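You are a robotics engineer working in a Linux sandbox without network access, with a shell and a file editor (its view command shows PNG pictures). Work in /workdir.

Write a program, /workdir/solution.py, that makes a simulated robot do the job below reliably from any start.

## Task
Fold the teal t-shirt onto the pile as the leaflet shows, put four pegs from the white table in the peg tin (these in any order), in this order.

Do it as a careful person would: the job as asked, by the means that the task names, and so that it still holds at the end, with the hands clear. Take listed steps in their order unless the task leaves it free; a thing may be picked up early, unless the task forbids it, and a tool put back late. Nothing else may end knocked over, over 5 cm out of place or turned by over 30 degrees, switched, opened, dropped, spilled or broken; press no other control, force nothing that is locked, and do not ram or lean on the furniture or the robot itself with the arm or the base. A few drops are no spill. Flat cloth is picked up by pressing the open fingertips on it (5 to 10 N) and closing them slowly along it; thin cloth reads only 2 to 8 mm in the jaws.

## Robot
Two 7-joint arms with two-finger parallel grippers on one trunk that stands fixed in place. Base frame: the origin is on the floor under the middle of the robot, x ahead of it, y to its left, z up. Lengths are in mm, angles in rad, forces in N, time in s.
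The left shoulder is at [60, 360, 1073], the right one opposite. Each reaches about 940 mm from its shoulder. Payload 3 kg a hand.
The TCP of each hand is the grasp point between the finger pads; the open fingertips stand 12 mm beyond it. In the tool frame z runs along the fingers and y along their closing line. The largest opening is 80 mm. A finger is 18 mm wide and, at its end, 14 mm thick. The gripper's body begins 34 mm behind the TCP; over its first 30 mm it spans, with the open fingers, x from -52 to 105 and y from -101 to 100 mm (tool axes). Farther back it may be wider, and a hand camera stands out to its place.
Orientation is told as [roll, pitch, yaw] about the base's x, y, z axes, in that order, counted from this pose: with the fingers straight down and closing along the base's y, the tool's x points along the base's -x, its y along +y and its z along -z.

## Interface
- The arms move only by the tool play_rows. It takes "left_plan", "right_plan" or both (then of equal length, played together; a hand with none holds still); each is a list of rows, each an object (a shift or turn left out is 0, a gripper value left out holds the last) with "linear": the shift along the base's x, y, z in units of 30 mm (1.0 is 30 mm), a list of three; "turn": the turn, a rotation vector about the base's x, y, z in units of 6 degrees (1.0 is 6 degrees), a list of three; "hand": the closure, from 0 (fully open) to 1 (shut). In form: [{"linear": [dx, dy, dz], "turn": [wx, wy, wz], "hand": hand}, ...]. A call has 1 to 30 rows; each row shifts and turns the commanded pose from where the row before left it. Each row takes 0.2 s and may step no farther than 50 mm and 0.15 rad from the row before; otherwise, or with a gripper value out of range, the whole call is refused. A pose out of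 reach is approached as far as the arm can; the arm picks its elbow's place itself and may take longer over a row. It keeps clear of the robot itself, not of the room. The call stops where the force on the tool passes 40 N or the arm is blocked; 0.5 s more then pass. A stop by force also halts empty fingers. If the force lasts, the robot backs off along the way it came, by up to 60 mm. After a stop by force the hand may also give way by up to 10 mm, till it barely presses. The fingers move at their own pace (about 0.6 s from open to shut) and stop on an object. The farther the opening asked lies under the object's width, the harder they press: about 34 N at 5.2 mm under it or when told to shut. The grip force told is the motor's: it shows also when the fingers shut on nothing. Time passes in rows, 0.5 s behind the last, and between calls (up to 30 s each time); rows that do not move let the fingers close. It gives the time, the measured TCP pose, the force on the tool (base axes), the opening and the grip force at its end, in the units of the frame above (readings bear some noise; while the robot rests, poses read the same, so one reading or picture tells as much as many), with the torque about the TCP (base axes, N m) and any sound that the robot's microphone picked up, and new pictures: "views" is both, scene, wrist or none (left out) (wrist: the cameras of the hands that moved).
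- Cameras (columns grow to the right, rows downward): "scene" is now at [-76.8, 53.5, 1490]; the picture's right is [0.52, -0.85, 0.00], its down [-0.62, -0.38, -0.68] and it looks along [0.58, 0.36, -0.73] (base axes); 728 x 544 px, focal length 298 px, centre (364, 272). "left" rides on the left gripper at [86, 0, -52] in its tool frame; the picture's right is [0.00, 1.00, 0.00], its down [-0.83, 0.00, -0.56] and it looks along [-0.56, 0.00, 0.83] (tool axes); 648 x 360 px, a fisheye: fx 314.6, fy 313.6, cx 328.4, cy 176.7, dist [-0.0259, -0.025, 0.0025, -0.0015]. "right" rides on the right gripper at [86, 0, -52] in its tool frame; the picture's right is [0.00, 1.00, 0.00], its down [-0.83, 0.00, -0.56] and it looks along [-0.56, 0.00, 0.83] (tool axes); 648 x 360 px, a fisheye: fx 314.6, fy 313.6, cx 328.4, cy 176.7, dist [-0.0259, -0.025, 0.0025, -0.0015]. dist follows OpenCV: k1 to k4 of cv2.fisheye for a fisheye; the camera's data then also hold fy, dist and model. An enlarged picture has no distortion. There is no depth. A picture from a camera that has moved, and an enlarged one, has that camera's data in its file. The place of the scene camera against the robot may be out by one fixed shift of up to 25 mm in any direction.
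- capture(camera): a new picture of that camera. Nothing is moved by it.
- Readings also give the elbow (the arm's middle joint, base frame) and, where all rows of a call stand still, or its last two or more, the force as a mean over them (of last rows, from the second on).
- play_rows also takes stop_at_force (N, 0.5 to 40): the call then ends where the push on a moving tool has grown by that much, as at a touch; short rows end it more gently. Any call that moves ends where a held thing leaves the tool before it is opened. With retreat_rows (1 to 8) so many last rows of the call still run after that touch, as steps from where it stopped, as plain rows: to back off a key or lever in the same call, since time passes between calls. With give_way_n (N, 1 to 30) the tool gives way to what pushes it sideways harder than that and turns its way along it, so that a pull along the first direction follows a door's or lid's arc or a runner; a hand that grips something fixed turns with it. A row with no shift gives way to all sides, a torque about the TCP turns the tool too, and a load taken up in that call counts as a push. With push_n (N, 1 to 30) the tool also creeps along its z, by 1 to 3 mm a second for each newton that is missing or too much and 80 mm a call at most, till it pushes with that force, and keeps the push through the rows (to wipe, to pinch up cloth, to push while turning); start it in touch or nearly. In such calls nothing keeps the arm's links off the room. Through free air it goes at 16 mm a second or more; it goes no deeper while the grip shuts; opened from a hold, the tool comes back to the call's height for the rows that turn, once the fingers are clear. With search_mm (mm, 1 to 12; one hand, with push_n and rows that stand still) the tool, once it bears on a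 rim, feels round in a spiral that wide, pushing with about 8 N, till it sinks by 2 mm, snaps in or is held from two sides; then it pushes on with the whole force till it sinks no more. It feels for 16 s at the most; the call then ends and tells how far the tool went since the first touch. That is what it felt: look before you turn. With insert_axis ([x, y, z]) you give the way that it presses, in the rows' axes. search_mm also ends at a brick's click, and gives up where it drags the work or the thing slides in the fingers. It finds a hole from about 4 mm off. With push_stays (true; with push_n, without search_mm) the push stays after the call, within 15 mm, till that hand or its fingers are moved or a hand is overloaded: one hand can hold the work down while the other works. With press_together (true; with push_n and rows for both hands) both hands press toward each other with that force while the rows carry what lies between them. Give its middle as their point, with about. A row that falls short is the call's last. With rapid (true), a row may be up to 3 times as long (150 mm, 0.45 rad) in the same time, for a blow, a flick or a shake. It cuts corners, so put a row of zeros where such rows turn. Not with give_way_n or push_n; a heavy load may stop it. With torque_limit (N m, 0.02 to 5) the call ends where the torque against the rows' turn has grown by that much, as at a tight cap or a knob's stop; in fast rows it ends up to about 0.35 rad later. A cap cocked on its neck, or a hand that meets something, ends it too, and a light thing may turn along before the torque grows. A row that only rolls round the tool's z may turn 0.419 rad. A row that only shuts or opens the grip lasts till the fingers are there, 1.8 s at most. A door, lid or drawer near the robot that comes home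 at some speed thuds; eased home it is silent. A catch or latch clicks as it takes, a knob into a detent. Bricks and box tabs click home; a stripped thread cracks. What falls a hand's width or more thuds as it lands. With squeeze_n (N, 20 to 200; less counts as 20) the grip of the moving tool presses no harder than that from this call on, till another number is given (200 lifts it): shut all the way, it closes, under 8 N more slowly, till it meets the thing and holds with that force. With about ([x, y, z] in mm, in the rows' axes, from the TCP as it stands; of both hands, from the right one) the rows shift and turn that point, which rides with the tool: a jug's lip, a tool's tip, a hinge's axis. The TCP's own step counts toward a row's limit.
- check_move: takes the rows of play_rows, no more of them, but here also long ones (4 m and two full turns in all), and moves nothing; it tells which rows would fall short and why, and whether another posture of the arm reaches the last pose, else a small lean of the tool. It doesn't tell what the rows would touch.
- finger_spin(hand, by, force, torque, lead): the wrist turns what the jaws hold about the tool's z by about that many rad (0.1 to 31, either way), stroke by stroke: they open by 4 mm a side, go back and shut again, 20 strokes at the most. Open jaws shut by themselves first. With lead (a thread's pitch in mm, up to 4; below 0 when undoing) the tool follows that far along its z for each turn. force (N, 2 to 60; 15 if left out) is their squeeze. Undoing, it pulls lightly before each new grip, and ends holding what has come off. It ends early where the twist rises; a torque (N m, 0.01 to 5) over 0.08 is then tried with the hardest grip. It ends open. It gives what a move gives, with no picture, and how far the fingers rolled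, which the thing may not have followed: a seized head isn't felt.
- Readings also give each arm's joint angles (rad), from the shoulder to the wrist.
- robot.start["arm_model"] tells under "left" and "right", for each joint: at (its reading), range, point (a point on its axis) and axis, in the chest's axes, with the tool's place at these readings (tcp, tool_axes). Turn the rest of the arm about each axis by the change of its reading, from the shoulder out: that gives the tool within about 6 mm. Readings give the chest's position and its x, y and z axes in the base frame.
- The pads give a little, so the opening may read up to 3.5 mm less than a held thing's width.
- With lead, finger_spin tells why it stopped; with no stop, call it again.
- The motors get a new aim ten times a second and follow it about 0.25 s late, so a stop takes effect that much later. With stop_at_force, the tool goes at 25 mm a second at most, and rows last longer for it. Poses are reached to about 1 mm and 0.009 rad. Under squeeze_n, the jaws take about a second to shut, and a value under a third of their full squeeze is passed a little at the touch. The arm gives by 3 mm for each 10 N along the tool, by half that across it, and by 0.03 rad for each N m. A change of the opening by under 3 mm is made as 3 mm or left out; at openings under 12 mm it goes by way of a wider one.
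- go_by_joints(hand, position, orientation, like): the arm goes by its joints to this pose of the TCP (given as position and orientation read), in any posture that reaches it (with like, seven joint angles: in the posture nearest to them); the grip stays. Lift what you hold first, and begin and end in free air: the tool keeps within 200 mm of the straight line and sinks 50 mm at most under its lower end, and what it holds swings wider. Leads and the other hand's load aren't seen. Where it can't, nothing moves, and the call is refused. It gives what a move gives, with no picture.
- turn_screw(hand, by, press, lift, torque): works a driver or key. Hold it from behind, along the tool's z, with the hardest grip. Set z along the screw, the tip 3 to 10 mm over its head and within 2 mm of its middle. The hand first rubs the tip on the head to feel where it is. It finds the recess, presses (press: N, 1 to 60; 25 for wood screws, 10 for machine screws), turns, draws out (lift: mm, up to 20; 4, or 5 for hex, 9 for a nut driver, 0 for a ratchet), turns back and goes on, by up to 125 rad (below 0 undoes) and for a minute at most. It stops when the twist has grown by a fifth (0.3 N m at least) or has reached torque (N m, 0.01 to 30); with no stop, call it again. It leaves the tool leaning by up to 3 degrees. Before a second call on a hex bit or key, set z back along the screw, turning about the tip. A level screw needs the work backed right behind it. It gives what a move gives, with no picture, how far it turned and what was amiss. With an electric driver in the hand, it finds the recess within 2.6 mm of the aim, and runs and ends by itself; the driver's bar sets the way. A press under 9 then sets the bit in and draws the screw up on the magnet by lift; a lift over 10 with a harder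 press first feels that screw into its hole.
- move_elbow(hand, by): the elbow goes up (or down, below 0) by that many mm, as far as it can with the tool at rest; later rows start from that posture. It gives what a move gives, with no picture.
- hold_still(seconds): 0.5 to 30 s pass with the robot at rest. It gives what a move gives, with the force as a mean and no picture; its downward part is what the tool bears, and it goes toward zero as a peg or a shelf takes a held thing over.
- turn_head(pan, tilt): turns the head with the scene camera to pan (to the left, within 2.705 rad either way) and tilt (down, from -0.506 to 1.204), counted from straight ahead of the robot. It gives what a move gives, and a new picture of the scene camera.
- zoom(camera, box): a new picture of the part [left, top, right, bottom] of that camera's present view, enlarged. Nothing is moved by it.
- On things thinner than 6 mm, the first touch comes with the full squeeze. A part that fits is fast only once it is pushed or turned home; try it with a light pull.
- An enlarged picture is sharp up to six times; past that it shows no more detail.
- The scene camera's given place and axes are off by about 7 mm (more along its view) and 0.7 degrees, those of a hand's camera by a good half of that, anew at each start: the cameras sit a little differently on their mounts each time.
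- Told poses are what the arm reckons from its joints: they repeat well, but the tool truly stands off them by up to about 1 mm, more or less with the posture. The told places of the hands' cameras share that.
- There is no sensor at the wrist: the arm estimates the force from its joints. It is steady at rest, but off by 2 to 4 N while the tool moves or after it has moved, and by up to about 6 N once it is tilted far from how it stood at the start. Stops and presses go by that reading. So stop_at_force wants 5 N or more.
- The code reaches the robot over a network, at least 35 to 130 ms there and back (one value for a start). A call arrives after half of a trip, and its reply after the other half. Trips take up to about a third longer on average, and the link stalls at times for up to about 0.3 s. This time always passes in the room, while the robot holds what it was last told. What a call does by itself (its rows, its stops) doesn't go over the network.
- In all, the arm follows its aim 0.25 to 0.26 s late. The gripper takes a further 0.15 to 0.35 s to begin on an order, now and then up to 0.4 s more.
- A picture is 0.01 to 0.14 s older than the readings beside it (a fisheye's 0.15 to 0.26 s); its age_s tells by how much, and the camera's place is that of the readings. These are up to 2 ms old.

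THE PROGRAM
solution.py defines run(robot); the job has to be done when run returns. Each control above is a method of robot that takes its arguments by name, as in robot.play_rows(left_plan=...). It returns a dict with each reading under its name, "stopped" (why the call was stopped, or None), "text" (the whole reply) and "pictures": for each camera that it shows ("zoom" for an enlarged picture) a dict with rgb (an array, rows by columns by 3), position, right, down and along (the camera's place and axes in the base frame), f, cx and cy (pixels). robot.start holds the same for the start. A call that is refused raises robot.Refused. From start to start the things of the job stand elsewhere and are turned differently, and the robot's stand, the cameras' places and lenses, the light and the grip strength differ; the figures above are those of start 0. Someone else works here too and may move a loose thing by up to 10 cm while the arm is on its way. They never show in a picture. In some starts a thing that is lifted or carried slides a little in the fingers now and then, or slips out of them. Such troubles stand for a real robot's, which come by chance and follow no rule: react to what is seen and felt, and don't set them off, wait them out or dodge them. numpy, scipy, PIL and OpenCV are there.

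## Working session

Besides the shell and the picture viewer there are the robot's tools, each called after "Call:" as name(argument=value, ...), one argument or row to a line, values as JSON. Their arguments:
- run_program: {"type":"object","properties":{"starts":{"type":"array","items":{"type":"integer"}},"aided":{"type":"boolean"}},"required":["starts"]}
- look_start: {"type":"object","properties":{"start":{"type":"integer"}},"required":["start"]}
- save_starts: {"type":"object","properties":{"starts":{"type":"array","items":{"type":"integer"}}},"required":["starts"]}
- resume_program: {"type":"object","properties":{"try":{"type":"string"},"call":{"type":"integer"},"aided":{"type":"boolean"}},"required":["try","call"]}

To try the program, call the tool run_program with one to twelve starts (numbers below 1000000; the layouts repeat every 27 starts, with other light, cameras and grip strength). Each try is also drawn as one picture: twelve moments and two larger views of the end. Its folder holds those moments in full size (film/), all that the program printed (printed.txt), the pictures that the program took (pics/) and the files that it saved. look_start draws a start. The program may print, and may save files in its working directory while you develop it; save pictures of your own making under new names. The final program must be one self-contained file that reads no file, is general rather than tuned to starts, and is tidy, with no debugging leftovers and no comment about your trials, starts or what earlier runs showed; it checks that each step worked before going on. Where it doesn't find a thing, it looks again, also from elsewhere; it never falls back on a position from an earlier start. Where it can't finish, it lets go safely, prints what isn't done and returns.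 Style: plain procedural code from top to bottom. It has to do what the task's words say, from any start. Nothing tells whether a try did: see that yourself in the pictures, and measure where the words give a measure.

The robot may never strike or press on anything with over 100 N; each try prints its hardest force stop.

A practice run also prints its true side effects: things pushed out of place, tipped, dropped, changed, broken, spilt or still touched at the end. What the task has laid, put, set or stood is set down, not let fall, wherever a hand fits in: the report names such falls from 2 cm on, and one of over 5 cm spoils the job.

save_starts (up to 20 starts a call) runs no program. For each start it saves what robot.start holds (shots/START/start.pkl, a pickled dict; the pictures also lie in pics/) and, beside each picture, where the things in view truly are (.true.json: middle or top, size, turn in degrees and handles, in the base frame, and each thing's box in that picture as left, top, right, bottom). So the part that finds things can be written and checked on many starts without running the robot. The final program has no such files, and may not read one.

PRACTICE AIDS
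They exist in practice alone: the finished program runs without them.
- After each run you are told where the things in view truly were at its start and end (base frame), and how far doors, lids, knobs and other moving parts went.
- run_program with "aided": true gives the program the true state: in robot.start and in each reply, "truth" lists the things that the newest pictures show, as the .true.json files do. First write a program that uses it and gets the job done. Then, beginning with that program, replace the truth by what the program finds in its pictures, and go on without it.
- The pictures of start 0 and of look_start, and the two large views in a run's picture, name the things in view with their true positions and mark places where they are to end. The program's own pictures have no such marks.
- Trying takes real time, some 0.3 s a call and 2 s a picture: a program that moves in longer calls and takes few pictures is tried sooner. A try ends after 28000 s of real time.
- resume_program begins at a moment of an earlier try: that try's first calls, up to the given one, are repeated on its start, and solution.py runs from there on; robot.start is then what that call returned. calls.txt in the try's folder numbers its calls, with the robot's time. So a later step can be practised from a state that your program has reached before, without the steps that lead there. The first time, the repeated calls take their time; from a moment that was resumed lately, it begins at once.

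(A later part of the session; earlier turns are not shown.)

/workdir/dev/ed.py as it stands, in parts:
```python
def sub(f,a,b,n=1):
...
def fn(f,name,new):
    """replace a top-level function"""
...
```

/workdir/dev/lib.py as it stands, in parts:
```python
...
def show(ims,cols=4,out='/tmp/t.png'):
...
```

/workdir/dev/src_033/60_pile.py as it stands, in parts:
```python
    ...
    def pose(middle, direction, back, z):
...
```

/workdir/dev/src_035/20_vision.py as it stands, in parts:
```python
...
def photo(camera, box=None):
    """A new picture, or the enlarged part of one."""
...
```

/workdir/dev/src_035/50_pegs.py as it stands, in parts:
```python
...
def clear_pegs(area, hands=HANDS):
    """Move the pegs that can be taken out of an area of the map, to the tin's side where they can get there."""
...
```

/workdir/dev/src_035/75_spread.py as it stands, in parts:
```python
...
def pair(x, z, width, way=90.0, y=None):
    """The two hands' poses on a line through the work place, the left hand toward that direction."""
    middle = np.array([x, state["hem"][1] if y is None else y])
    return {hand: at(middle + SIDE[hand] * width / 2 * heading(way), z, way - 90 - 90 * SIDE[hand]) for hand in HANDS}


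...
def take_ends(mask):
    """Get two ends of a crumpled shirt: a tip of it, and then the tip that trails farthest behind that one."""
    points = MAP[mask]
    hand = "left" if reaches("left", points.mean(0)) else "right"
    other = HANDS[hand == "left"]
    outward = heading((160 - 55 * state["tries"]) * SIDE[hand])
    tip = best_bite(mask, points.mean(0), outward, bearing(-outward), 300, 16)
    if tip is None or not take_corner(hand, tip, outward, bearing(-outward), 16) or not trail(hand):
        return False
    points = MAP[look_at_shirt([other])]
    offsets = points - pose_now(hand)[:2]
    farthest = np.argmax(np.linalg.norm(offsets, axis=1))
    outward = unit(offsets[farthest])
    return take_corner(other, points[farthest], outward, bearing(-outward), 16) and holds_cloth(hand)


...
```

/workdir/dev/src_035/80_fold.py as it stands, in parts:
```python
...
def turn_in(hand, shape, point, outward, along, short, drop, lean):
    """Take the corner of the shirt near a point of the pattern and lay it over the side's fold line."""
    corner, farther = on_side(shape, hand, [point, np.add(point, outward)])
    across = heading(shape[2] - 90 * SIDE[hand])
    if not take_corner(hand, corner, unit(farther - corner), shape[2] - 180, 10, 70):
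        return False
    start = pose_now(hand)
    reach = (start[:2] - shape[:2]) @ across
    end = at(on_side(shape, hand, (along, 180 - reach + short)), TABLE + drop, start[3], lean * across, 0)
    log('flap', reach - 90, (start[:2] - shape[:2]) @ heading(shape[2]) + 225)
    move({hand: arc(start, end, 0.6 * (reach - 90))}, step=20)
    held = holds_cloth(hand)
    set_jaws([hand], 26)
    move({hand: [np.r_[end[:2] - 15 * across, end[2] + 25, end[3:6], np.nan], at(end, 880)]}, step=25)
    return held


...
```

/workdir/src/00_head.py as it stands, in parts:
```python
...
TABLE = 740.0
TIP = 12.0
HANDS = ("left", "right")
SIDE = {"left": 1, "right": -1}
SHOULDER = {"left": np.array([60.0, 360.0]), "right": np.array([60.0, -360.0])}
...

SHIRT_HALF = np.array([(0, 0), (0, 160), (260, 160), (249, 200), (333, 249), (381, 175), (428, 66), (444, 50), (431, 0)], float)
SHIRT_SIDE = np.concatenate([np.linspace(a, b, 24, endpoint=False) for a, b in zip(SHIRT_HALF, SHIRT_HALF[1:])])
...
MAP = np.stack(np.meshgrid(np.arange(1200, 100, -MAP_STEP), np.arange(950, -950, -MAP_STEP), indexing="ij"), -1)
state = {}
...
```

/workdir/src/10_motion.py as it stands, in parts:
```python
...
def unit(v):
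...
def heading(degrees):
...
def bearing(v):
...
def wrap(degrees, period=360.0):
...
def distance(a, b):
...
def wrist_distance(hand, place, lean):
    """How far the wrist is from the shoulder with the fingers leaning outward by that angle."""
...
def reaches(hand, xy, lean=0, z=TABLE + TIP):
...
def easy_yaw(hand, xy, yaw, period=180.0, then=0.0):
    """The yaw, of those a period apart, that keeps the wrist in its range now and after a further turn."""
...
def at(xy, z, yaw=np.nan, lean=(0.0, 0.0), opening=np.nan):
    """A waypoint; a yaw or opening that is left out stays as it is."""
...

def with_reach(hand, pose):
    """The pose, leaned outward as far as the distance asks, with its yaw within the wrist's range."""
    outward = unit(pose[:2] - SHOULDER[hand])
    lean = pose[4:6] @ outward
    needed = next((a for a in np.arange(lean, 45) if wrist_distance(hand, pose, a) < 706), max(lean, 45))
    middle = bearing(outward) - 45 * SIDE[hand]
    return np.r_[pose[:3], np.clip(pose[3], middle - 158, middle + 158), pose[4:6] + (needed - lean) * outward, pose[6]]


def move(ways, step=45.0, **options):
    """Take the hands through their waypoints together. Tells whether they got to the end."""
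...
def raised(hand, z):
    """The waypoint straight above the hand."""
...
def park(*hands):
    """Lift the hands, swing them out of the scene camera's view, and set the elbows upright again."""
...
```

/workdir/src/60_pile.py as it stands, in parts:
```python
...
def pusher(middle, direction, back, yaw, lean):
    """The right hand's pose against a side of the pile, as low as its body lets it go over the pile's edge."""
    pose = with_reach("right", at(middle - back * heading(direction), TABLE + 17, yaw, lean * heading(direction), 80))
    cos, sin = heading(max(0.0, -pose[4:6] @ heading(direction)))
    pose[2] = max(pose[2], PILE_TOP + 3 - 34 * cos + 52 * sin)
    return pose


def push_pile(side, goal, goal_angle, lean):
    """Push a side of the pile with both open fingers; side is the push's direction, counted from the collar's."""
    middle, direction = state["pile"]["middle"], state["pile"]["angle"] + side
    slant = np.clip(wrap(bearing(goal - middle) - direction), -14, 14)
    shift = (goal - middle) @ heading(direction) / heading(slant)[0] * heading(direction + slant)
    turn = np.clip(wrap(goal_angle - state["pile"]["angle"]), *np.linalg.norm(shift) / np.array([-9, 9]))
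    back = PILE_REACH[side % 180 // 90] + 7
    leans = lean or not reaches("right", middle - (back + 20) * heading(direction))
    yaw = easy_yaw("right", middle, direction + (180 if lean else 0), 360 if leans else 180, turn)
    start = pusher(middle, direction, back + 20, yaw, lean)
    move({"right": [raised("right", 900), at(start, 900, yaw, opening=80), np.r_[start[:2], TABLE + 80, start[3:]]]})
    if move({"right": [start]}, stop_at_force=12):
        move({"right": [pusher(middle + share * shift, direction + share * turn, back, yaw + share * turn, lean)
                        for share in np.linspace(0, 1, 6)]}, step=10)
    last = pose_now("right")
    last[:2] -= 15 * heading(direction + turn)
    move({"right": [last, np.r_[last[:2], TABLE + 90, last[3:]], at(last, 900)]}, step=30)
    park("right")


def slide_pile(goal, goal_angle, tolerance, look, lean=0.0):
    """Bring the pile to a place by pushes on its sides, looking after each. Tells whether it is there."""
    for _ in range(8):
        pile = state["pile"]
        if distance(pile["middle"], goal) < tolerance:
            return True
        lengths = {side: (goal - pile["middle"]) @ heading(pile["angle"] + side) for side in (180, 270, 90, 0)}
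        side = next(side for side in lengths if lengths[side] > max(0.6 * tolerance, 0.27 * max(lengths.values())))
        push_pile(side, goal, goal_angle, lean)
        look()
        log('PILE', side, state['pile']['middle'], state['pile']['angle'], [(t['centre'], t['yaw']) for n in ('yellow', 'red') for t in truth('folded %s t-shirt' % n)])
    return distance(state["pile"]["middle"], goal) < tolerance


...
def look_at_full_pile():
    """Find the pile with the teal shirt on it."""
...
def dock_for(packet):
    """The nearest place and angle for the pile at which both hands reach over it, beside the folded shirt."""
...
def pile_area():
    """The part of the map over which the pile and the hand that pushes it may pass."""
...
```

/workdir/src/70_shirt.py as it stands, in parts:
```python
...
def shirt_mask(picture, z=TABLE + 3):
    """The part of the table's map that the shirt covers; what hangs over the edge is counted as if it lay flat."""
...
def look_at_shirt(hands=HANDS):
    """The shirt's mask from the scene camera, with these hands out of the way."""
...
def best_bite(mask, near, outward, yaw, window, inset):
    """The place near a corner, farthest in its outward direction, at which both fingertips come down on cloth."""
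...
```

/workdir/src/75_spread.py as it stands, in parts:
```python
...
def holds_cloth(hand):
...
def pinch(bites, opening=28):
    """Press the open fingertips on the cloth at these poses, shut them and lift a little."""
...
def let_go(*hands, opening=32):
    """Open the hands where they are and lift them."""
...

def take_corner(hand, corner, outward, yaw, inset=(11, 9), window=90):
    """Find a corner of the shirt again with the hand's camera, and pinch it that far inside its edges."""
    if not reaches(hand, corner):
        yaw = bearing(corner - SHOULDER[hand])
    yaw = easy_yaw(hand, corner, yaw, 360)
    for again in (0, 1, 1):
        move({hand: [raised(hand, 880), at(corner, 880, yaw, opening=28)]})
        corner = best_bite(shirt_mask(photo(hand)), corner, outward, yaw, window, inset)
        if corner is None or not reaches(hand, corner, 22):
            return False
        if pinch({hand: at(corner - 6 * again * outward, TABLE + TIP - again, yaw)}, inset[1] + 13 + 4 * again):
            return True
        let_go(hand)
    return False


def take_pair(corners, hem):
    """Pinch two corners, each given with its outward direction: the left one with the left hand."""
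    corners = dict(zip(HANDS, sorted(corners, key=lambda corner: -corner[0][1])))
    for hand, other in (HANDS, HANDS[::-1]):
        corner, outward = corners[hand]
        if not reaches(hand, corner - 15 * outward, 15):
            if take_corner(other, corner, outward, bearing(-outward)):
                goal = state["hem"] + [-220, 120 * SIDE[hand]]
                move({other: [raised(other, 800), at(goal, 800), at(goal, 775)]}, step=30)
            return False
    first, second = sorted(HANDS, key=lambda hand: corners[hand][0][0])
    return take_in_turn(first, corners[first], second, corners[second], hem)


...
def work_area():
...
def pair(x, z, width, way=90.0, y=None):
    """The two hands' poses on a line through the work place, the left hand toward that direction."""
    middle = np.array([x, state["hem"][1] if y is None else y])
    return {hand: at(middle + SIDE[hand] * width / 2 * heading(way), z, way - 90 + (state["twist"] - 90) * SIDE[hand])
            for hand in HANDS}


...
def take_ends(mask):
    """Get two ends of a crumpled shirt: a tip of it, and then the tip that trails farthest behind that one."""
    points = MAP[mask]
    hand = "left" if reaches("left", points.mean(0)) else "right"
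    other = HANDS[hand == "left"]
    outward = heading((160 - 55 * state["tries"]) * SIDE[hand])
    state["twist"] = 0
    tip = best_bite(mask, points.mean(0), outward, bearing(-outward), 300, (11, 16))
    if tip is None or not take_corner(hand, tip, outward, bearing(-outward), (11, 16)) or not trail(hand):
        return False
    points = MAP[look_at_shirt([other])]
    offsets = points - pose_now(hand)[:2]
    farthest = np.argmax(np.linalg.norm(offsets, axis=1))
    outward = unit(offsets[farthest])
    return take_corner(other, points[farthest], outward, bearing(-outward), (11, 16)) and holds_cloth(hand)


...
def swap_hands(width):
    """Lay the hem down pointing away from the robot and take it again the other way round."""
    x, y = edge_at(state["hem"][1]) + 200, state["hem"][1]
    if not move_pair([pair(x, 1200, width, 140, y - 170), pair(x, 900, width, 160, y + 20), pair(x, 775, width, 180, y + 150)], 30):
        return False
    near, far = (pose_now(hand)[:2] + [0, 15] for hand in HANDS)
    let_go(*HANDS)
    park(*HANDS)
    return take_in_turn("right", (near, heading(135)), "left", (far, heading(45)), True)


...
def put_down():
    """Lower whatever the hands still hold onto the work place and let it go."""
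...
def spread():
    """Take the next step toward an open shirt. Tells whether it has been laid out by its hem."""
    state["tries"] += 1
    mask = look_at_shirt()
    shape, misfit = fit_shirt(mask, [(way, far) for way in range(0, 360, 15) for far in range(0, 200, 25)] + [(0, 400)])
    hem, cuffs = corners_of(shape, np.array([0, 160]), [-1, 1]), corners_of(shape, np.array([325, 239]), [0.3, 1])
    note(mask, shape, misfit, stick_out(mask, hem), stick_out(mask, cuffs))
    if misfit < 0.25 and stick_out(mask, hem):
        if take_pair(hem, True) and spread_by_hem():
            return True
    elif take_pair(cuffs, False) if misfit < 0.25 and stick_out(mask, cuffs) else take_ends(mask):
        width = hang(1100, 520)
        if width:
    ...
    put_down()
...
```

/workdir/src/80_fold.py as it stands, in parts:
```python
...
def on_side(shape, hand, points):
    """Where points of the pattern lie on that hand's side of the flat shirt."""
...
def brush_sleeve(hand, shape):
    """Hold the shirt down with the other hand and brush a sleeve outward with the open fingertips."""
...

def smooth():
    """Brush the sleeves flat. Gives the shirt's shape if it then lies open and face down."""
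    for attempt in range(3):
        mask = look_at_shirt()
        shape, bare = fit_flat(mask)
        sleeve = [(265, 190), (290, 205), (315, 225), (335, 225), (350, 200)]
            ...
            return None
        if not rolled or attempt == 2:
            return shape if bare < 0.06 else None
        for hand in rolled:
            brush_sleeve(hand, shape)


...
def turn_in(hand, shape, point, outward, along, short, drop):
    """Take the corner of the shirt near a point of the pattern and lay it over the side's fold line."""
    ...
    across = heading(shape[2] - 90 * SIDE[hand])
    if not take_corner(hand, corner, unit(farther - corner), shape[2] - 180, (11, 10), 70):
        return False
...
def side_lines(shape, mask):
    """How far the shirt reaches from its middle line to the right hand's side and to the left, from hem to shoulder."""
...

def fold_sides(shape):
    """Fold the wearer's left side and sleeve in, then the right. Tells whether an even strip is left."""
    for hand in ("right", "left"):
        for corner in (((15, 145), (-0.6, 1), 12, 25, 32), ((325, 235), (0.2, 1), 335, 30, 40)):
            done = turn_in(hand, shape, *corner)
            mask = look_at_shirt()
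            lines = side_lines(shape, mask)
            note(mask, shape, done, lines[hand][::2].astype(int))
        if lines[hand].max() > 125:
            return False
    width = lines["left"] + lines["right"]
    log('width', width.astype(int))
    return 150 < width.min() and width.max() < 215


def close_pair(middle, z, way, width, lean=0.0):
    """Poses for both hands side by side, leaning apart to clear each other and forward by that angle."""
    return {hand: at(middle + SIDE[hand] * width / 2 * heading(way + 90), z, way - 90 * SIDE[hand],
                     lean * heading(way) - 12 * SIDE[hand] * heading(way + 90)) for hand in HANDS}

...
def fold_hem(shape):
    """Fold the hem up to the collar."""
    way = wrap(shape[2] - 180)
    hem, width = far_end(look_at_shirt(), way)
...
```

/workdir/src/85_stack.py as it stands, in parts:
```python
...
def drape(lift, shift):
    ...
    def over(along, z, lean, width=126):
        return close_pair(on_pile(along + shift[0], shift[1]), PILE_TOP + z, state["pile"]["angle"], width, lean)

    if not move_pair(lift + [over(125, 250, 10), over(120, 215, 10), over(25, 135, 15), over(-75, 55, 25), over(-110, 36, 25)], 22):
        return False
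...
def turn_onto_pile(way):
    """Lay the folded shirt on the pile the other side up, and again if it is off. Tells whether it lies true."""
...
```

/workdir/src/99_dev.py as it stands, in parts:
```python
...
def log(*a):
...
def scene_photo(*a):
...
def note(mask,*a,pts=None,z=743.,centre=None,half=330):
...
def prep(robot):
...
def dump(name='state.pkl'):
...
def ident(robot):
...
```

View /tmp/t.png

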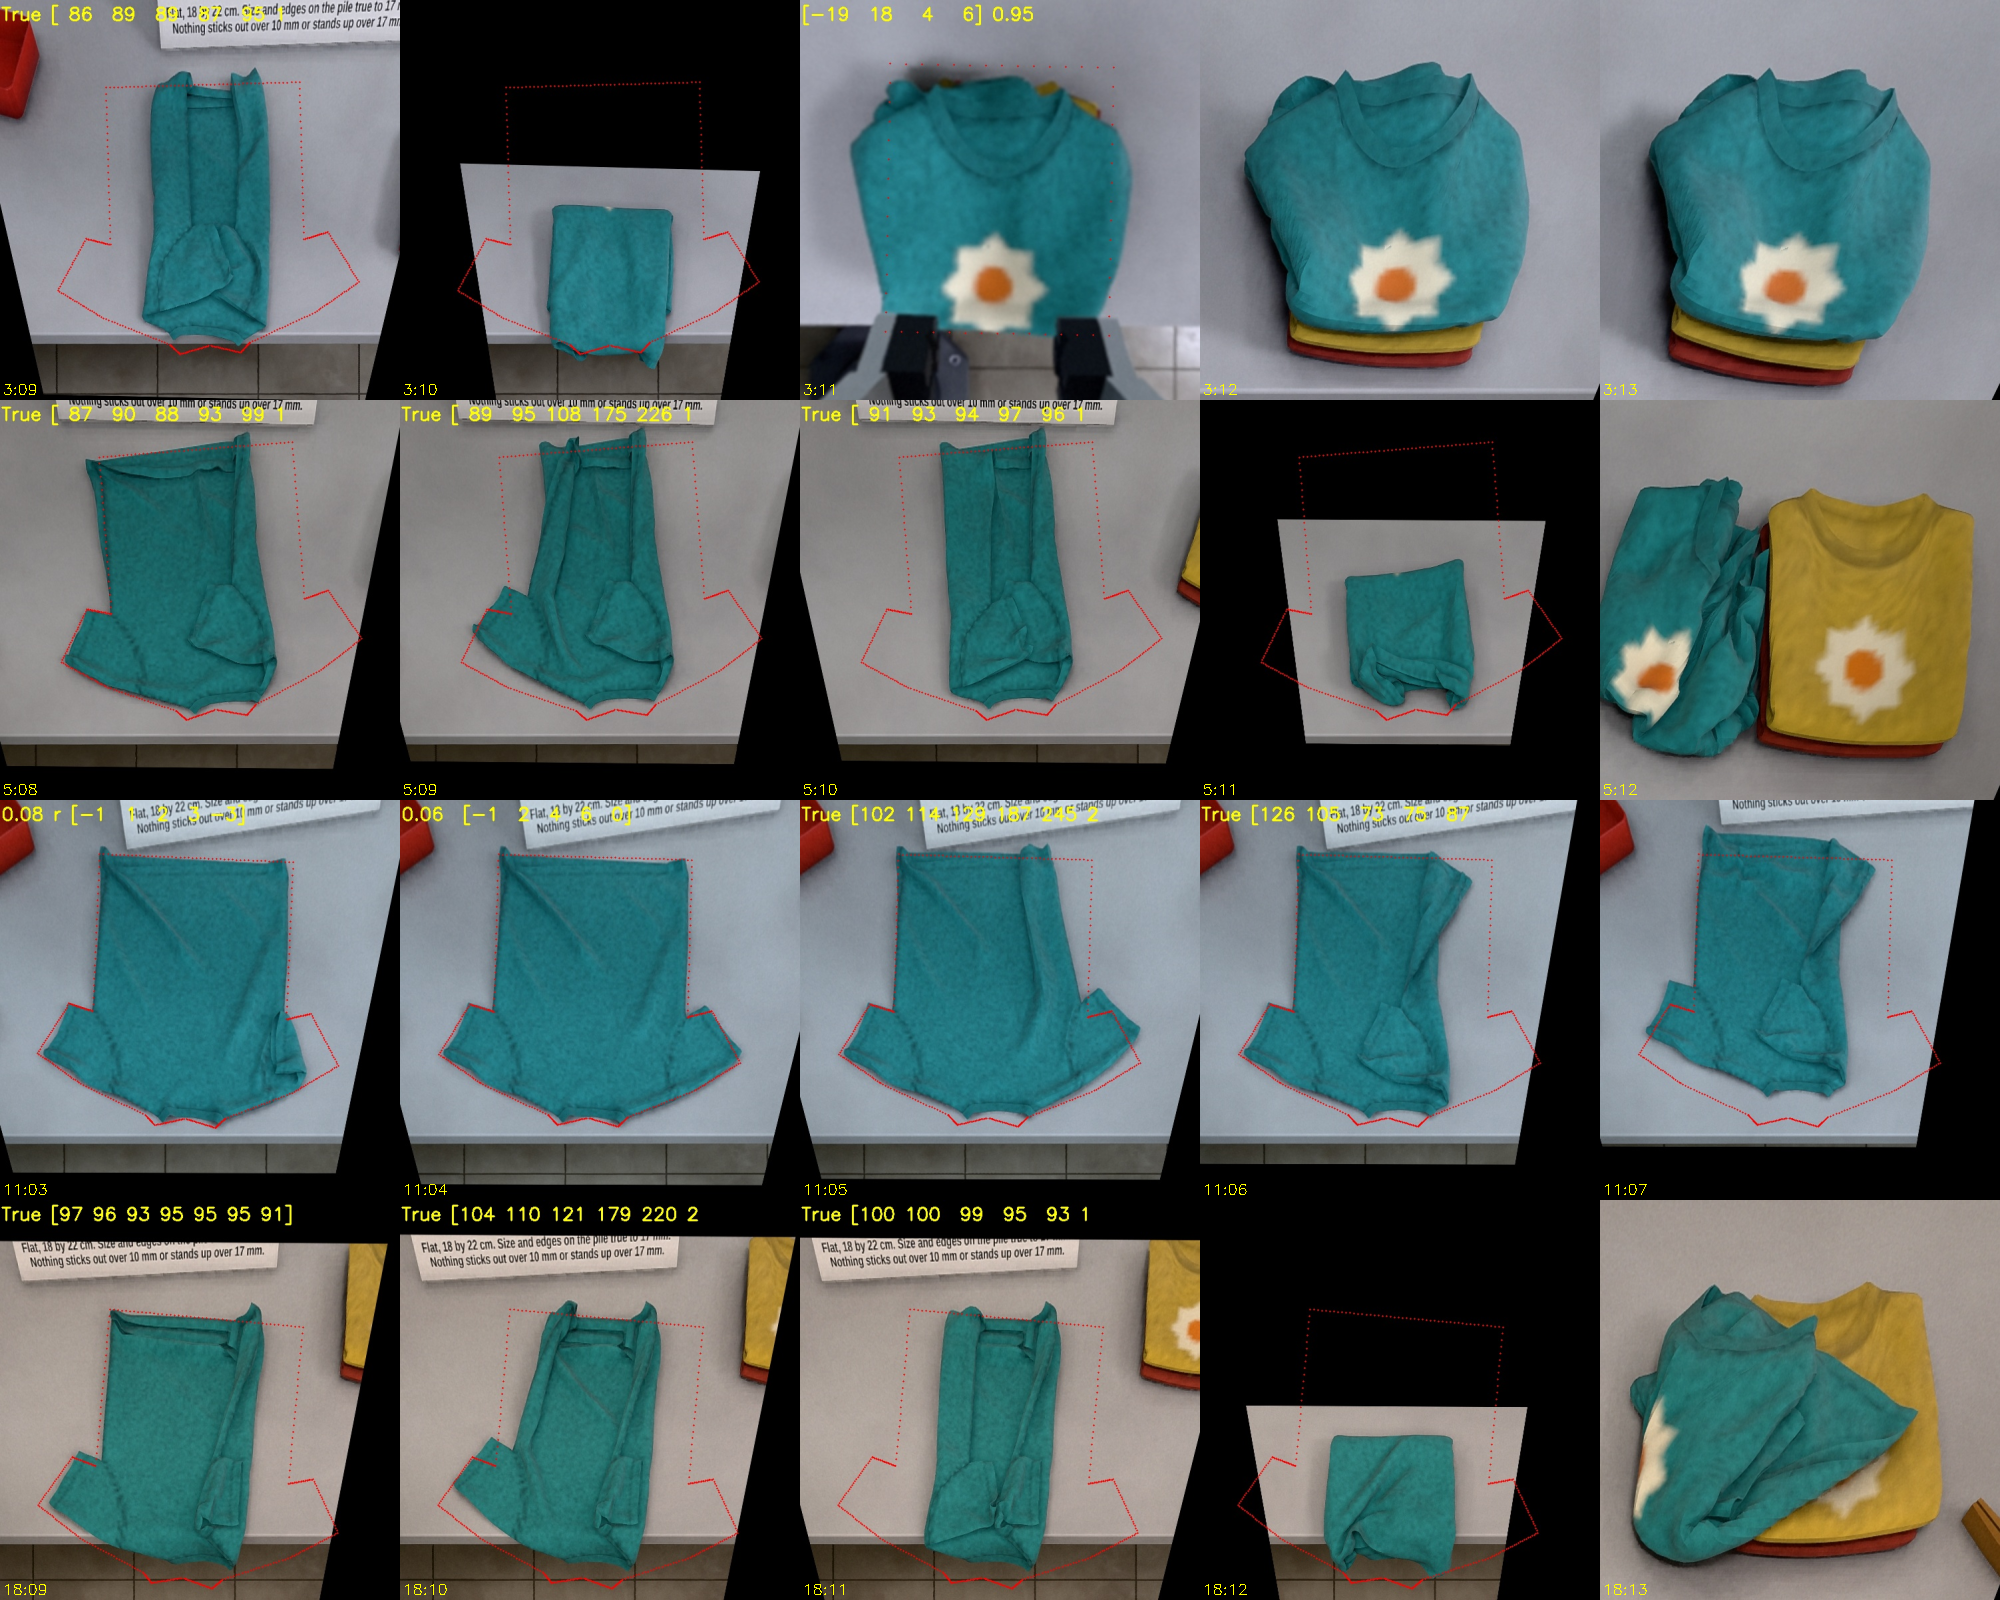

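```bash
cd /workdir; for r in 017 018 019 020 021 022 023 024 025 026 027 028; do d=$(ls -d runs/${r}_* | head -1); echo "== $d $(ls $d/pics | grep -c png)"; sed -n '/^def run/,$p' $d/solution.py | cut -c1-190 | head -${N:-12}; done | head -150
```

```text
== runs/017_start14 11
def run(robot):
    setup(robot); note(robot.hold_still(seconds=0.5)); status(); snap()
    R=RY(0)
    f=lambda x,z: dict(left=[([x,140,z],R,0.6)],right=[([x,-105,z],R,0.6)])
    move(**f(480,900)); move(**f(480,775)); move(**f(480,753),step=10); move(**f(425,753),step=15); move(**f(425,900))
    clear('left','right')
    zoom_at([560,20,740],300)
    A=np.array([828-55-14,-138+8.]); B=A+[0,2*(68-8)]
    R=RY(0,-15)
    move(right=[([*A,900],R,0.7)])
    grab1(right=(A,R),opening=26,press=753.5)
    move(right=[(p,R) for p in arc(A,B,45,z1=775)],step=20,views='wrist')
== runs/018_start14 10
def run(robot):
    setup(robot); note(robot.hold_still(seconds=0.5)); status(); snap()
    A=np.array([772-16,-138+20.]); B=np.array([A[0],2*(20-90)-A[1]+10])
    R=RY(0)
    move(right=[([*A,900],R,0.7)])
    grab1(right=(A,R),opening=26,press=752)
    move(right=[(p,R) for p in arc(A,B,35,z1=772)],step=20,views='wrist')
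    letgo('right',opening=26); clear('right')
    zoom_at([560,20,740],300)
    A=np.array([600,178-10.]); B=np.array([A[0],2*(20+90)-A[1]])
    R=RY(-90)
    move(left=[([*A,900],R,0.7)])
== runs/019_start14 12
def run(robot):
    setup(robot); note(robot.hold_still(seconds=0.5)); status(); snap()
    for h,A,B,y0,y1,sg in(('right',[505,-188.],[478,65.],137,53,1),('left',[526,156.],[468,-12.],-147+0,-65,-1)):
        A=np.array(A);B=np.array(B)
        move(**{h:[([*A,900],RY(y0),0.7)]})
        grab1(**{h:(A,RY(y0))},opening=26,press=752)
        W=arc(A,B,70,z1=785)
        move(**{h:[(p,RY(y0+(y1-y0)*(i+1)/8)) for i,p in enumerate(W)]},step=20,views='wrist')
        letgo(h,opening=34); clear(h)
        zoom_at([560,20,740],300)
        R=RY(90*sg)
        move(**{h:[([440,20-sg*50,900],R,0.4),([440,20-sg*50,780],R,0.4)]})
== runs/020_start14 6
def run(robot):
    setup(robot); note(robot.hold_still(seconds=0.5)); status(); snap()
    for h,A,B,y0,y1,sg in(('left',[526,156.],[468,15.],-147+0,-65,-1),):
        A=np.array(A);B=np.array(B)
        move(**{h:[([*A,900],RY(y0),0.7)]})
        grab1(**{h:(A,RY(y0))},opening=26,press=752)
        W=arc(A,B,70,z1=790)
        move(**{h:[(p,RY(y0+(y1-y0)*(i+1)/8)) for i,p in enumerate(W)]},step=20,views='wrist')
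        letgo(h,opening=34); clear(h)
        zoom_at([560,20,740],300)
== runs/021_start14 13
def run(robot):
    setup(robot); note(robot.hold_still(seconds=0.5)); status(); snap()
    RL=tilt(RY(-90),[1,0,0],-12); RR=tilt(RY(90),[1,0,0],12)
    A=np.array([748,82.]); B=np.array([748,-38.])
    move(left=[([*A+[0,60],900],RL,0.7),([*A,850],RL,0.7)],right=[([*B-[0,60],900],RR,0.7),([*B,850],RR,0.7)])
    grab1(left=(A,RL),right=(B,RR),opening=28,press=753)
    zoom_at([560,20,740],300)
    a=arc(A,[352,80],150,z1=790,n=10); b=arc(B,[352,-40],150,z1=790,n=10)
    move(left=[(p,tilt(RL,[0,1,0],-2*(i+1))) for i,p in enumerate(a[:5])],right=[(p,tilt(RR,[0,1,0],-2*(i+1))) for i,p in enumerate(b[:5])],step=25,views='wrist')
    zoom_at([560,20,740],300)
    move(left=[(p,tilt(RL,[0,1,0],-2*(i+6))) for i,p in enumerate(a[5:])],right=[(p,tilt(RR,[0,1,0],-2*(i+6))) for i,p in enumerate(b[5:])],step=25,views='wrist')
    letgo('left','right',opening=34); clear('left','right')
== runs/022_start14 11
def run(robot):
    setup(robot); note(robot.hold_still(seconds=0.5)); status(); snap()
    P=teal_points(zoom_at([480,20,740],220),z=752); far=np.percentile(P[:,0],99)+1; Q=P[P[:,0]>far-80]; yc=(Q[:,1].min()+Q[:,1].max())/2; log(far,yc,Q[:,1].min(),Q[:,1].max())
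    A=np.array([far-14,yc]); R=RY(90)
    move(right=[([*A,900],R,0.6)])
    grab1(right=(A,R),opening=34,press=754)
    move(right=[([A[0]-15,yc,830],R),([A[0]-70,yc,920],R),([A[0]-140,yc,990],R),([A[0]-150,yc,1060],R)],step=20,views='wrist')
    move(left=[([430,400,1000],RY(-90,0,0)*RY(0,0,0))])
    T=lambda a:tilt(R,[0,1,0],-a)
    move(right=[([700,-316,1060],T(30)),([925,-316,1040],T(50))],step=25)
    zoom_at([850,-316,900],220)
    move(right=[([925,-316,990],T(50)),([860,-316,950],T(50)),([780,-316,890],T(48))],step=20)
== runs/023_start14 12
def run(robot):
    setup(robot); note(robot.hold_still(seconds=0.5)); status(); snap()
    RL=tilt(RY(-90),[1,0,0],-12); RR=tilt(RY(90),[1,0,0],12)
    A=np.array([526,76.]); B=np.array([526,-52.])
    move(left=[([*A+[0,60],900],RL,0.6),([*A,850],RL,0.6)],right=[([*B-[0,60],900],RR,0.6),([*B,850],RR,0.6)])
    grab1(left=(A,RL),right=(B,RR),opening=34,press=756)
    def go(way,**k): move(left=[([x,A[1]+2,z],tilt(RL,[0,1,0],-t)) for x,z,t in way],right=[([x,B[1]-2,z],tilt(RR,[0,1,0],-t)) for x,z,t in way],**k)
    go([(530,800,0),(580,900,0),(680,1000,0),(760,1010,0)],step=25,views='wrist')
    zoom_at([760,20,880],220)
    go([(750,975,0),(690,930,10),(600,850,20),(520,790,25),(500,775,25)],step=20,views='wrist')
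    play(left=[{'hand':0.62}],right=[{'hand':0.62}],tag='open')
    go([(475,810,25),(470,900,10)]); clear('left','right')
== runs/024_start14 10
def run(robot):
    setup(robot); note(robot.hold_still(seconds=0.5)); status(); snap()
    P=teal_points(zoom_at([600,20,750],220),z=752); c=P.mean(0); log(c,P.min(0),P.max(0))
    d=unit([115,-92]); goal=np.array([776,-316.]); s=goal-320*d
    R=RY(90+45)
    move(right=[([*c,900],R,0.2),([*c,800],R,0.2)])
    move(right=[([*c,760],R)],step=10)
    move(right=[([*s,760],R)],step=20)
    move(right=[([*s,900],R)]); clear('right')
    P=teal_points(zoom_at([*s,750],220),z=750,y0=-230); c=P.mean(0); log(c,P.min(0),P.max(0))
    A=P[np.argmax(P@unit([1,-1]))]-24*unit([1,-1]); R=RY(45)
    move(right=[([*A,900],R,0.6)])
== runs/025_start14 8
def run(robot):
    setup(robot); note(robot.hold_still(seconds=0.5)); status(); snap()
    d=unit([115,-92]); goal=np.array([776,-316.]); s=goal-320*d
    P=teal_points(zoom_at([*s,750],220),z=750,y0=-230); c=P.mean(0); log(c,P.min(0),P.max(0))
    A=P[np.argmax(P@unit([1,-2.2]))]; log(A); A=A-25*unit([1,-1]); R=RY(45)
    move(right=[([*A,900],R,0.55)])
    grab1(right=(A,R),opening=36,press=754)
    E=goal+[100,-90]-15*d; T=tilt(R,[92/147,115/147,0],-6)
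    move(right=[([*A+20*d,790],R),([*A+50*d,815],R),([*(A+E)/2,815],T)],step=15,views='wrist')
    move(right=[([*E-30*d,812],T),([*E,803],T)],step=15,views='wrist')
    play(right=[{'hand':0.62}],tag='open')
    move(right=[([*E+10*d,840],T),([*E-40*d,920],T)]); clear('right')
== runs/026_start14 4
def run(robot):
    setup(robot); park('left'); park('right'); c,u,v,a=pile()
    R=RY(a+90)
    move(right=[([*c,900],R,0),([*c,815],R,0)])
    move(right=[([*c,791],R)],step=8)
    move(right=[([*(c+[-60,20]),791],R)],step=15)
    move(right=[([*(c+[-60,20]),900],R)]); clear('right'); c,u,v,a=pile()
    # side push, vertical fingers
    s=c-v*(95+30); R=RY(a+90)
    move(right=[([*s,900],R,0),([*s,758],R,0)])
    move(right=[([*(s+v*80),758],R)],step=15)
    move(right=[([*(s+v*60),758],R),([*(s+v*60),900],R)]); clear('right'); c,u,v,a=pile()
== runs/027_start14 5
def run(robot):
    setup(robot); park('left'); park('right'); c,u,v,a=pile()
    R=RY(a+90)
    move(right=[([*c,900],R,0),([*c,815],R,0)])
    move(right=[([*c,791],R)],step=8)
    move(right=[([*(c+[-60,20]),791],R)],step=15)
    move(right=[([*(c+[-60,20]),900],R)]); clear('right'); c,u,v,a=pile()
    # side push, vertical fingers
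    s=c-v*(95+30); R=RY(a+90)
    move(right=[([*s,900],R,0),([*s,758],R,0)])
    move(right=[([*(s+v*80),758],R)],step=15)
    move(right=[([*(s+v*60),758],R),([*(s+v*60),900],R)]); clear('right'); c,u,v,a=pile()
== runs/028_start14 12
def run(robot):
    setup(robot); park('left'); park('right'); c,u,v,a=pile()
    R=RY(a+90)
    move(right=[([*c,900],R,0),([*c,815],R,0)])
    move(right=[([*c,791],R)],step=8)
    move(right=[([*(c+[-60,20]),791],R)],step=15)
    move(right=[([*(c+[-60,20]),900],R)]); clear('right'); c,u,v,a=pile()
    # side push, vertical fingers
```

```bash
cd /workdir/dev; python3 - <<'E'
from lib import *
ims=[]
for r,k in(('021',[-2,-1]),('022',[-3,-2,-1]),('023',[-4,-3,-2,-1]),('025',[-1])):
    fs=sorted(glob.glob(f'/workdir/runs/{r}_start14/pics/*zoom.png'),key=lambda f:int(f.split('/')[-1].split('_')[0]))
    for i in k:
        if -i<=len(fs):
            im=cv2.imread(fs[i])[...,::-1]; im=cv2.resize(im,(440,int(440*im.shape[0]/im.shape[1]))).copy(); cv2.putText(im,r+str(i),(2,20),0,0.7,(255,255,0),2); ims.append(im)
show(ims,4)
E
```

```text
(no output)
```

View /tmp/t.png

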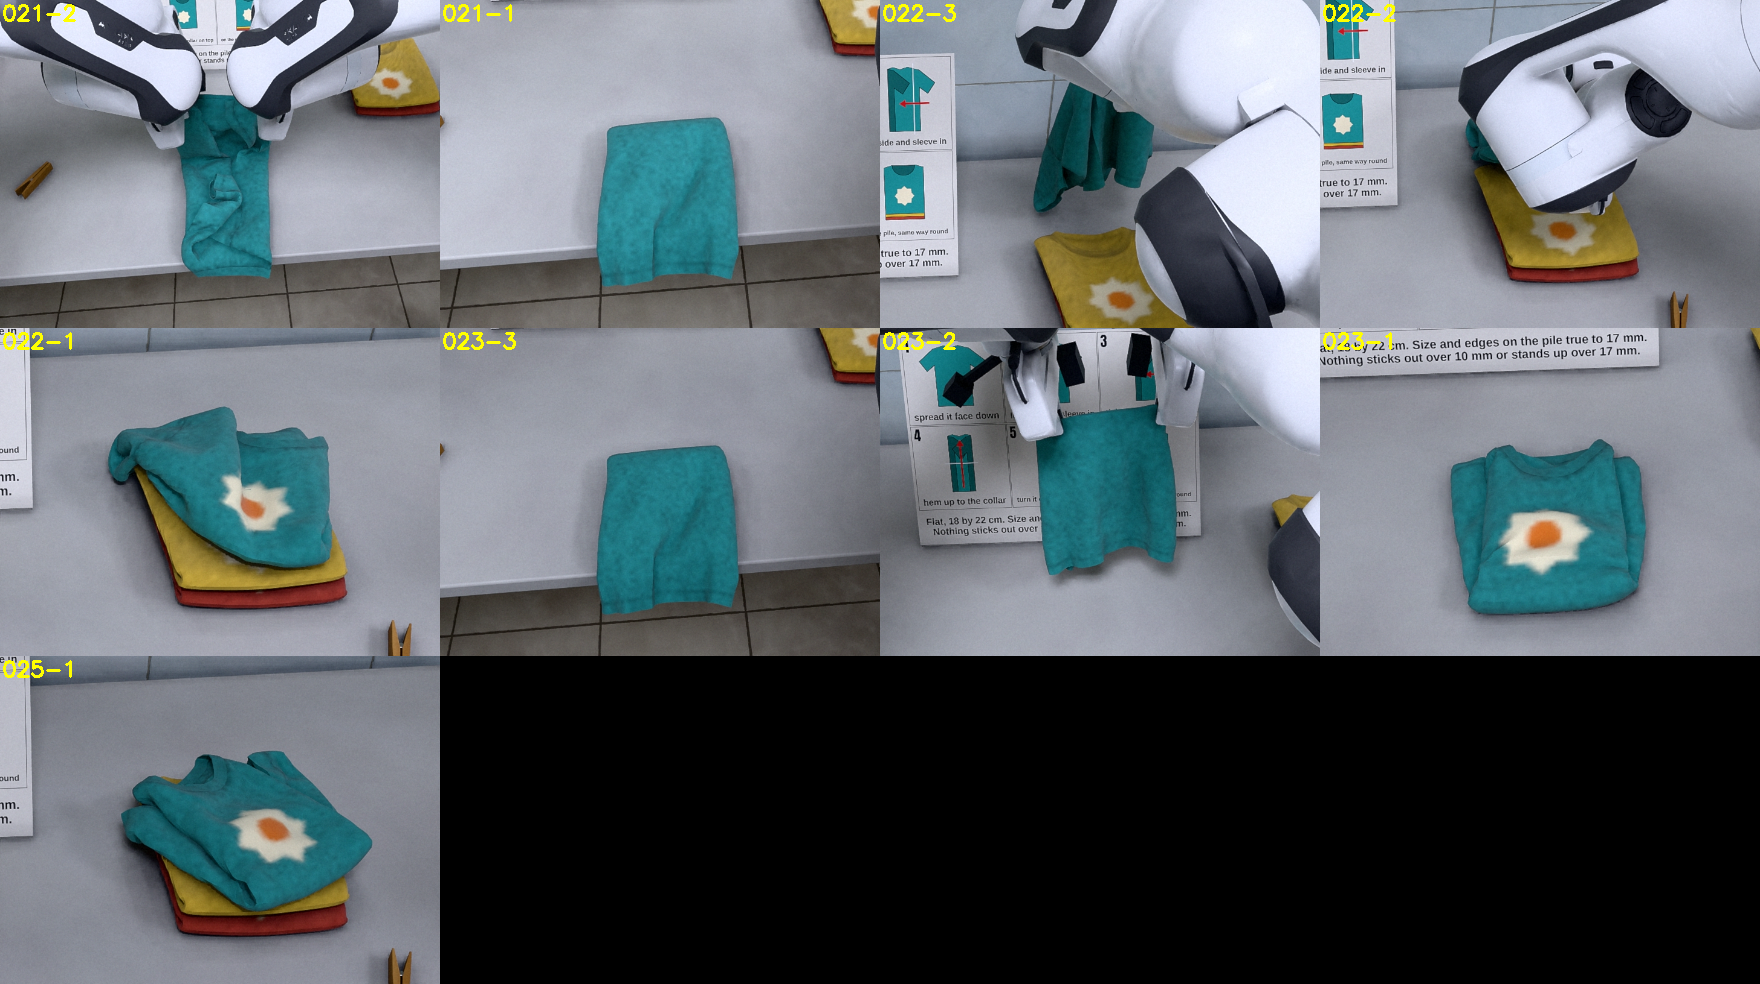

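```bash
cd /workdir; grep -h "flap\|width\|NOTE.*True \[" runs/036_start{11,3,5,18}/log.txt | sed 's/{.own.*//; s/^\[[^]]*\]//' | cut -c1-130; python3 - <<'E'
import numpy as np
from scipy.optimize import brentq
# planar model: joint 6 as a function of distance, height and outward lean
def q6(d,z,lean):
    c,s=np.cos(np.radians(lean)),np.sin(np.radians(lean))
    w=np.array([d-207*s-88*c,z+207*c-88*s-1073]); L=np.linalg.norm(w); a,b=np.hypot(316,82.5),np.hypot(384,82.5)
    if L>a+b: return np.nan
    fa=np.arctan2(w[1],w[0])-np.arccos((b*b+L*L-a*a)/(2*b*L))   # elbow->wrist direction
    axis=fa-np.arctan2(82.5,384)
    return axis+np.pi/2-np.radians(lean)
print(q6(np.hypot(315,197),1064,0),q6(513,808,35))
for z in(760,820,900): print(z,[(d,next((l for l in range(45,-45,-1) if q6(d,z,l)>-0.55),None)) for d in range(300,700,50)])
E
```

```text
 flap 50.1 23.1
 NOTE 5 [613.4, 13.5, 178.4, 0.0, 400.0] True [102, 114, 129, 187, 245, 220, 149] 
 flap 144.9 285.2
 NOTE 6 [613.4, 13.5, 178.4, 0.0, 400.0] True [126, 105, 73, 75, 87, 96, 98] 
 flap 59.8 24.7
 NOTE 6 [615.7, -11.6, 181.6, 0.0, 400.0] True [103, 110, 124, 180, 232, 229, 158] 
 flap 141.8 302.0
 NOTE 7 [615.7, -11.6, 181.6, 0.0, 400.0] True [103, 104, 104, 103, 103, 105, 104] 
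 flap 52.3 30.2
 NOTE 8 [615.7, -11.6, 181.6, 0.0, 400.0] True [94, 110, 125, 197, 239, 202, 119] 
 flap 138.0 278.0
 NOTE 9 [615.7, -11.6, 181.6, 0.0, 400.0] True [86, 89, 89, 87, 95, 104, 110] 
 width [188, 190, 194, 194, 194, 192, 190, 190, 196, 200, 204, 206, 204]
 flap 45.8 37.6
 NOTE 7 [626.5, -11.2, 184.5, 0.0, 400.0] True [118, 128, 136, 195, 245, 220, 143] 
 flap 144.5 288.9
 NOTE 8 [626.5, -11.2, 184.5, 0.0, 400.0] True [87, 90, 88, 93, 99, 103, 99] 
 flap 83.5 18.8
 NOTE 9 [626.5, -11.2, 184.5, 0.0, 400.0] True [89, 95, 108, 175, 226, 198, 119] 
 flap 125.0 289.0
 NOTE 10 [626.5, -11.2, 184.5, 0.0, 400.0] True [91, 93, 94, 97, 96, 102, 106] 
 width [175, 178, 181, 181, 180, 184, 188, 190, 192, 199, 200, 206, 197]
 flap 49.5 12.2
 NOTE 8 [513.4, 9.3, 174.7, 0.0, 400.0] True [99, 106, 124, 153, 195, 204, 129] 
 flap 101.5 313.8
 NOTE 9 [513.4, 9.3, 174.7, 0.0, 400.0] True [97, 96, 93, 95, 95, 95, 91] 
 flap 53.8 20.0
 NOTE 10 [513.4, 9.3, 174.7, 0.0, 400.0] True [104, 110, 121, 179, 220, 203, 121] 
 flap 125.5 295.7
 NOTE 11 [513.4, 9.3, 174.7, 0.0, 400.0] True [100, 100, 99, 95, 93, 100, 101] 
 width [193, 194, 193, 191, 191, 191, 191, 187, 189, 192, 195, 195, 191]
1.0609638249359143 -0.5769770306110551
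760 [(300, 14), (350, 18), (400, 21), (450, 25), (500, 29), (550, 33), (600, 37), (650, 42)]
820 [(300, 21), (350, 24), (400, 27), (450, 30), (500, 34), (550, 37), (600, 41), (650, 45)]
900 [(300, 34), (350, 35), (400, 36), (450, 38), (500, 41), (550, 43), (600, 45), (650, 45)]
```

```bash
cd /workdir/dev; python3 - <<'E'
from ed import *
fn('10_motion.py','with_reach','''
def with_reach(hand, pose):
    """The pose, leaned outward as far as the distance asks, and kept within the wrist's ranges."""
    outward = unit(pose[:2] - SHOULDER[hand])
    lean = pose[4:6] @ outward
    needed = next((a for a in np.arange(lean, 45) if wrist_distance(hand, pose, a) < 706), max(lean, 45))
    needed = min(needed, 13 + 0.072 * (distance(pose, SHOULDER[hand]) - 300) + 0.08 * (pose[2] - 760))
    middle = bearing(outward) - 45 * SIDE[hand]
    return np.r_[pose[:3], np.clip(pose[3], middle - 158, middle + 158), pose[4:6] + (needed - lean) * outward, pose[6]]
''')
fn('75_spread.py','take_corner','''
def take_corner(hand, corner, outward, yaw, inset=9, window=90):
    """Find a corner of the shirt again with the hand's camera, and pinch it that far inside its edge."""
    if not reaches(hand, corner):
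        yaw = bearing(corner - SHOULDER[hand])
    yaw = easy_yaw(hand, corner, yaw, 360)
    for again in range(3):
        move({hand: [raised(hand, 880), at(corner, 880, yaw, opening=28)]})
        corner = best_bite(shirt_mask(photo(hand)), corner, outward, yaw, window, (11 + 4 * again, inset + 2 * again))
        if corner is None or not reaches(hand, corner, 22):
            return False
        if pinch({hand: at(corner, TABLE + TIP - min(again, 1), yaw)}, max(inset, 11) + 13 + 3 * again):
            return True
        let_go(hand)
    return False
''')
sub('75_spread.py','def take_pair(corners, hem):','def take_pair(corners, inset):')
sub('75_spread.py','corners[second], hem)','corners[second], inset)')
fn('75_spread.py','take_in_turn','''
def take_in_turn(first, near, second, far, inset):
    """Pinch the nearer corner, draw it aside if it is in the other arm's way, and pinch the farther one."""
    line = near[0] - far[0]
    if not take_corner(first, *near, bearing(-line), inset):
        return False
    aside = 90 * SIDE[first] + np.clip(wrap(bearing(line) - 90 * SIDE[first]), -55, 55)
    if abs(wrap(aside - bearing(line))) > 3:
        place = far[0] + (np.linalg.norm(line) - 30) * heading(aside)
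        move({first: [at(place, TABLE + 45, easy_yaw(first, place, aside + 180, 360))]}, step=25)
    return take_corner(second, *far, aside, inset) and holds_cloth(first)
''')
sub('75_spread.py','z, way - 90 + (state["twist"] - 90) * SIDE[hand])\n            for hand in HANDS}','z, way - 90 - 90 * SIDE[hand]) for hand in HANDS}')
sub('75_spread.py','\n    state["twist"] = 0','')
sub('75_spread.py','heading(45)), True)','heading(45)), HEM_BITE)')
sub('75_spread.py','take_pair(hem, True)','take_pair(hem, HEM_BITE)')
sub('75_spread.py','take_pair(cuffs, False)','take_pair(cuffs, 9)')
sub('75_spread.py','bearing(-outward), (11, 16))','bearing(-outward), 16)',0)
sub('00_head.py','SHIRT_HALF =','HEM_BITE = 4.0\nSHIRT_HALF =')
sub('80_fold.py','shape[2] - 180, (11, 10), 70)','shape[2] - 180, 10, 70)')
sub('80_fold.py','def smooth():','''def brush_hem(shape):
    """Brush the hem outward with both hands, in case a strip of it lies folded back."""
    def over(along, z):
        return {hand: at(on_side(shape, hand, (along, 118)), TABLE + z, shape[2] - 180 + wrap(0), opening=60) for hand in HANDS}

    move({hand: [raised(hand, 860), over(75, 120)[hand], over(75, 40)[hand], over(65, 20)[hand]] for hand in HANDS})
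    move({hand: [over(-18, 20)[hand]] for hand in HANDS}, step=12)
    move({hand: [raised(hand, 860)] for hand in HANDS})


def smooth():'''.replace('shape[2] - 180 + wrap(0)','wrap(shape[2] - 180)'))
sub('80_fold.py','''        if not rolled or attempt == 2:
            return shape if bare < 0.06 else None
''','''        if attempt == 0 and (state['v']['stroke'] or not rolled and bare > 0.05):
            brush_hem(shape)
        elif not rolled or attempt == 3:
            return shape if bare < 0.07 else None
''')
sub('80_fold.py','''    for attempt in range(3):
        mask = look_at_shirt()
        shape, bare''','''    for attempt in range(4):
        mask = look_at_shirt()
        shape, bare''')
sub('80_fold.py','''        for hand in rolled:
            brush_sleeve(hand, shape)''','''        else:
            for hand in rolled:
                brush_sleeve(hand, shape)''')
fn('80_fold.py','fold_sides','''
def fold_sides(shape):
    """Fold the wearer's left side and sleeve in, then the right. Tells whether an even strip is left."""
    for hand in ("right", "left"):
        hem, sleeve = ((15, 145), (-0.6, 1), 12, state['v']['hem'], 32), ((325, 235), (0.4, 1), *state['v']['sleeve'], 40)
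        turn_in(hand, shape, *hem)
        for attempt in range(4):
            mask = look_at_shirt()
            lines = side_lines(shape, mask)
            note(mask, shape, lines[hand][::2].astype(int))
            if attempt == 3 or lines[hand].max() < 115:
                break
            turn_in(hand, shape, *(sleeve if lines[hand][7:].max() > 150 else hem))
        if lines[hand].max() > 125:
            return False
    width = lines["left"] + lines["right"]
    log('width', width.astype(int))
    return 140 < width.min() and width.max() < 210
''')
sub('80_fold.py','def close_pair(middle, z, way, width, lean=0.0):','def close_pair(middle, z, way, width, lean=0.0, apart=12.0):')
sub('80_fold.py','- 12 * SIDE[hand] * heading(way + 90)','- apart * SIDE[hand] * heading(way + 90)')
sub('85_stack.py','state["pile"]["angle"], width, lean)','state["pile"]["angle"], width, lean, 19)')
sub('85_stack.py','over(-110, 36, 25)], 22)',"over(-110, 36, 25)], state['v']['speed'])")
sub('85_stack.py','''    park(*HANDS)
    return True''','''    move({hand: [raised(hand, 1000)] for hand in HANDS})
    park(*HANDS)
    return True''')
sub('60_pile.py','''at(middle - back * heading(direction), TABLE + 17, yaw,''','''at(middle - back * heading(direction), TABLE + (24 if lean else 17), yaw,''')
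sub('60_pile.py','direction + (180 if lean else 0), 360','direction, 360')
E
cd ../src; cat > /tmp/run_full.py <<'E'
def run(robot):
    prep(robot); k=[1,3,4,5,7,10,11,14,16,18,19,21].index(ident(robot))
    state['v']=dict(stroke=k%2,hem=(12,0)[k//2%2],sleeve=((320,10),(300,15),(335,0))[k%3],speed=(22,48)[k//4%2]); log(state['v'])
    try: job()
    except (GiveUp,robot.Refused) as e: log('GIVEUP',e)
def job():
    clear_pegs(work_area()|pile_area())
    shape=None
    for _ in range(4):
        if spread():
            shape=smooth()
            if shape is not None: break
    if shape is None: return
    state['shape']=shape; dump('smooth.pkl')
    ok=fold_sides(shape); log('sides',ok); dump('sides.pkl')
    if not ok: return
    ok=fold_hem(shape); log('hem',ok); mask=look_at_shirt(); note(mask,shape); dump('hem.pkl')
    if not ok: return
    home=state['home']=state['pile']; dock=dock_for(MAP[mask].mean(0)); log('dock',dock)
    clear_pegs(pile_area(),['right'])
    log('slid',slide_pile(*dock,15,look_at_pile)); dump('dock.pkl')
    log('turn',turn_onto_pile(wrap(shape[2]-180))); 
    if any(holds_cloth(h) for h in HANDS): return
    put_down(); dump('laid.pkl')
    look_at_full_pile(); log('FULL',state['pile'])
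    log('back',slide_pile(home['middle'],home['angle'],20,look_at_full_pile,20))
    scene_photo(state['pile']['middle'],170,790); note(mask,centre=state['pile']['middle'],half=170,z=795.); dump()
E
sed -i 's/    for _ in range(8):\n        pile = state/XX/' 60_pile.py; sed -i '/"""Bring the pile to a place/{n;s/range(8)/range(5)/}' 60_pile.py; ./mk.sh < /tmp/run_full.py; sed -n '/^def smooth/,/^def arc/p' 80_fold.py
```

```text
def smooth():
    """Brush the sleeves flat. Gives the shirt's shape if it then lies open and face down."""
    for attempt in range(4):
        mask = look_at_shirt()
        shape, bare = fit_flat(mask)
        sleeve = [(265, 190), (290, 205), (315, 225), (335, 225), (350, 200)]
        rolled = [hand for hand in HANDS if not on_map(mask, on_side(shape, hand, sleeve)).all()]
        note(mask, shape, bare, ''.join(h[0] for h in rolled), hemline(shape, mask))
        if bare > 0.15 or np.count_nonzero(state["flower"] & mask) > 500:
            return None
        if attempt == 0 and (state['v']['stroke'] or not rolled and bare > 0.05):
            brush_hem(shape)
        elif not rolled or attempt == 3:
            return shape if bare < 0.07 else None
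        else:
            for hand in rolled:
                brush_sleeve(hand, shape)


def arc(start, end, height, count=8):
```

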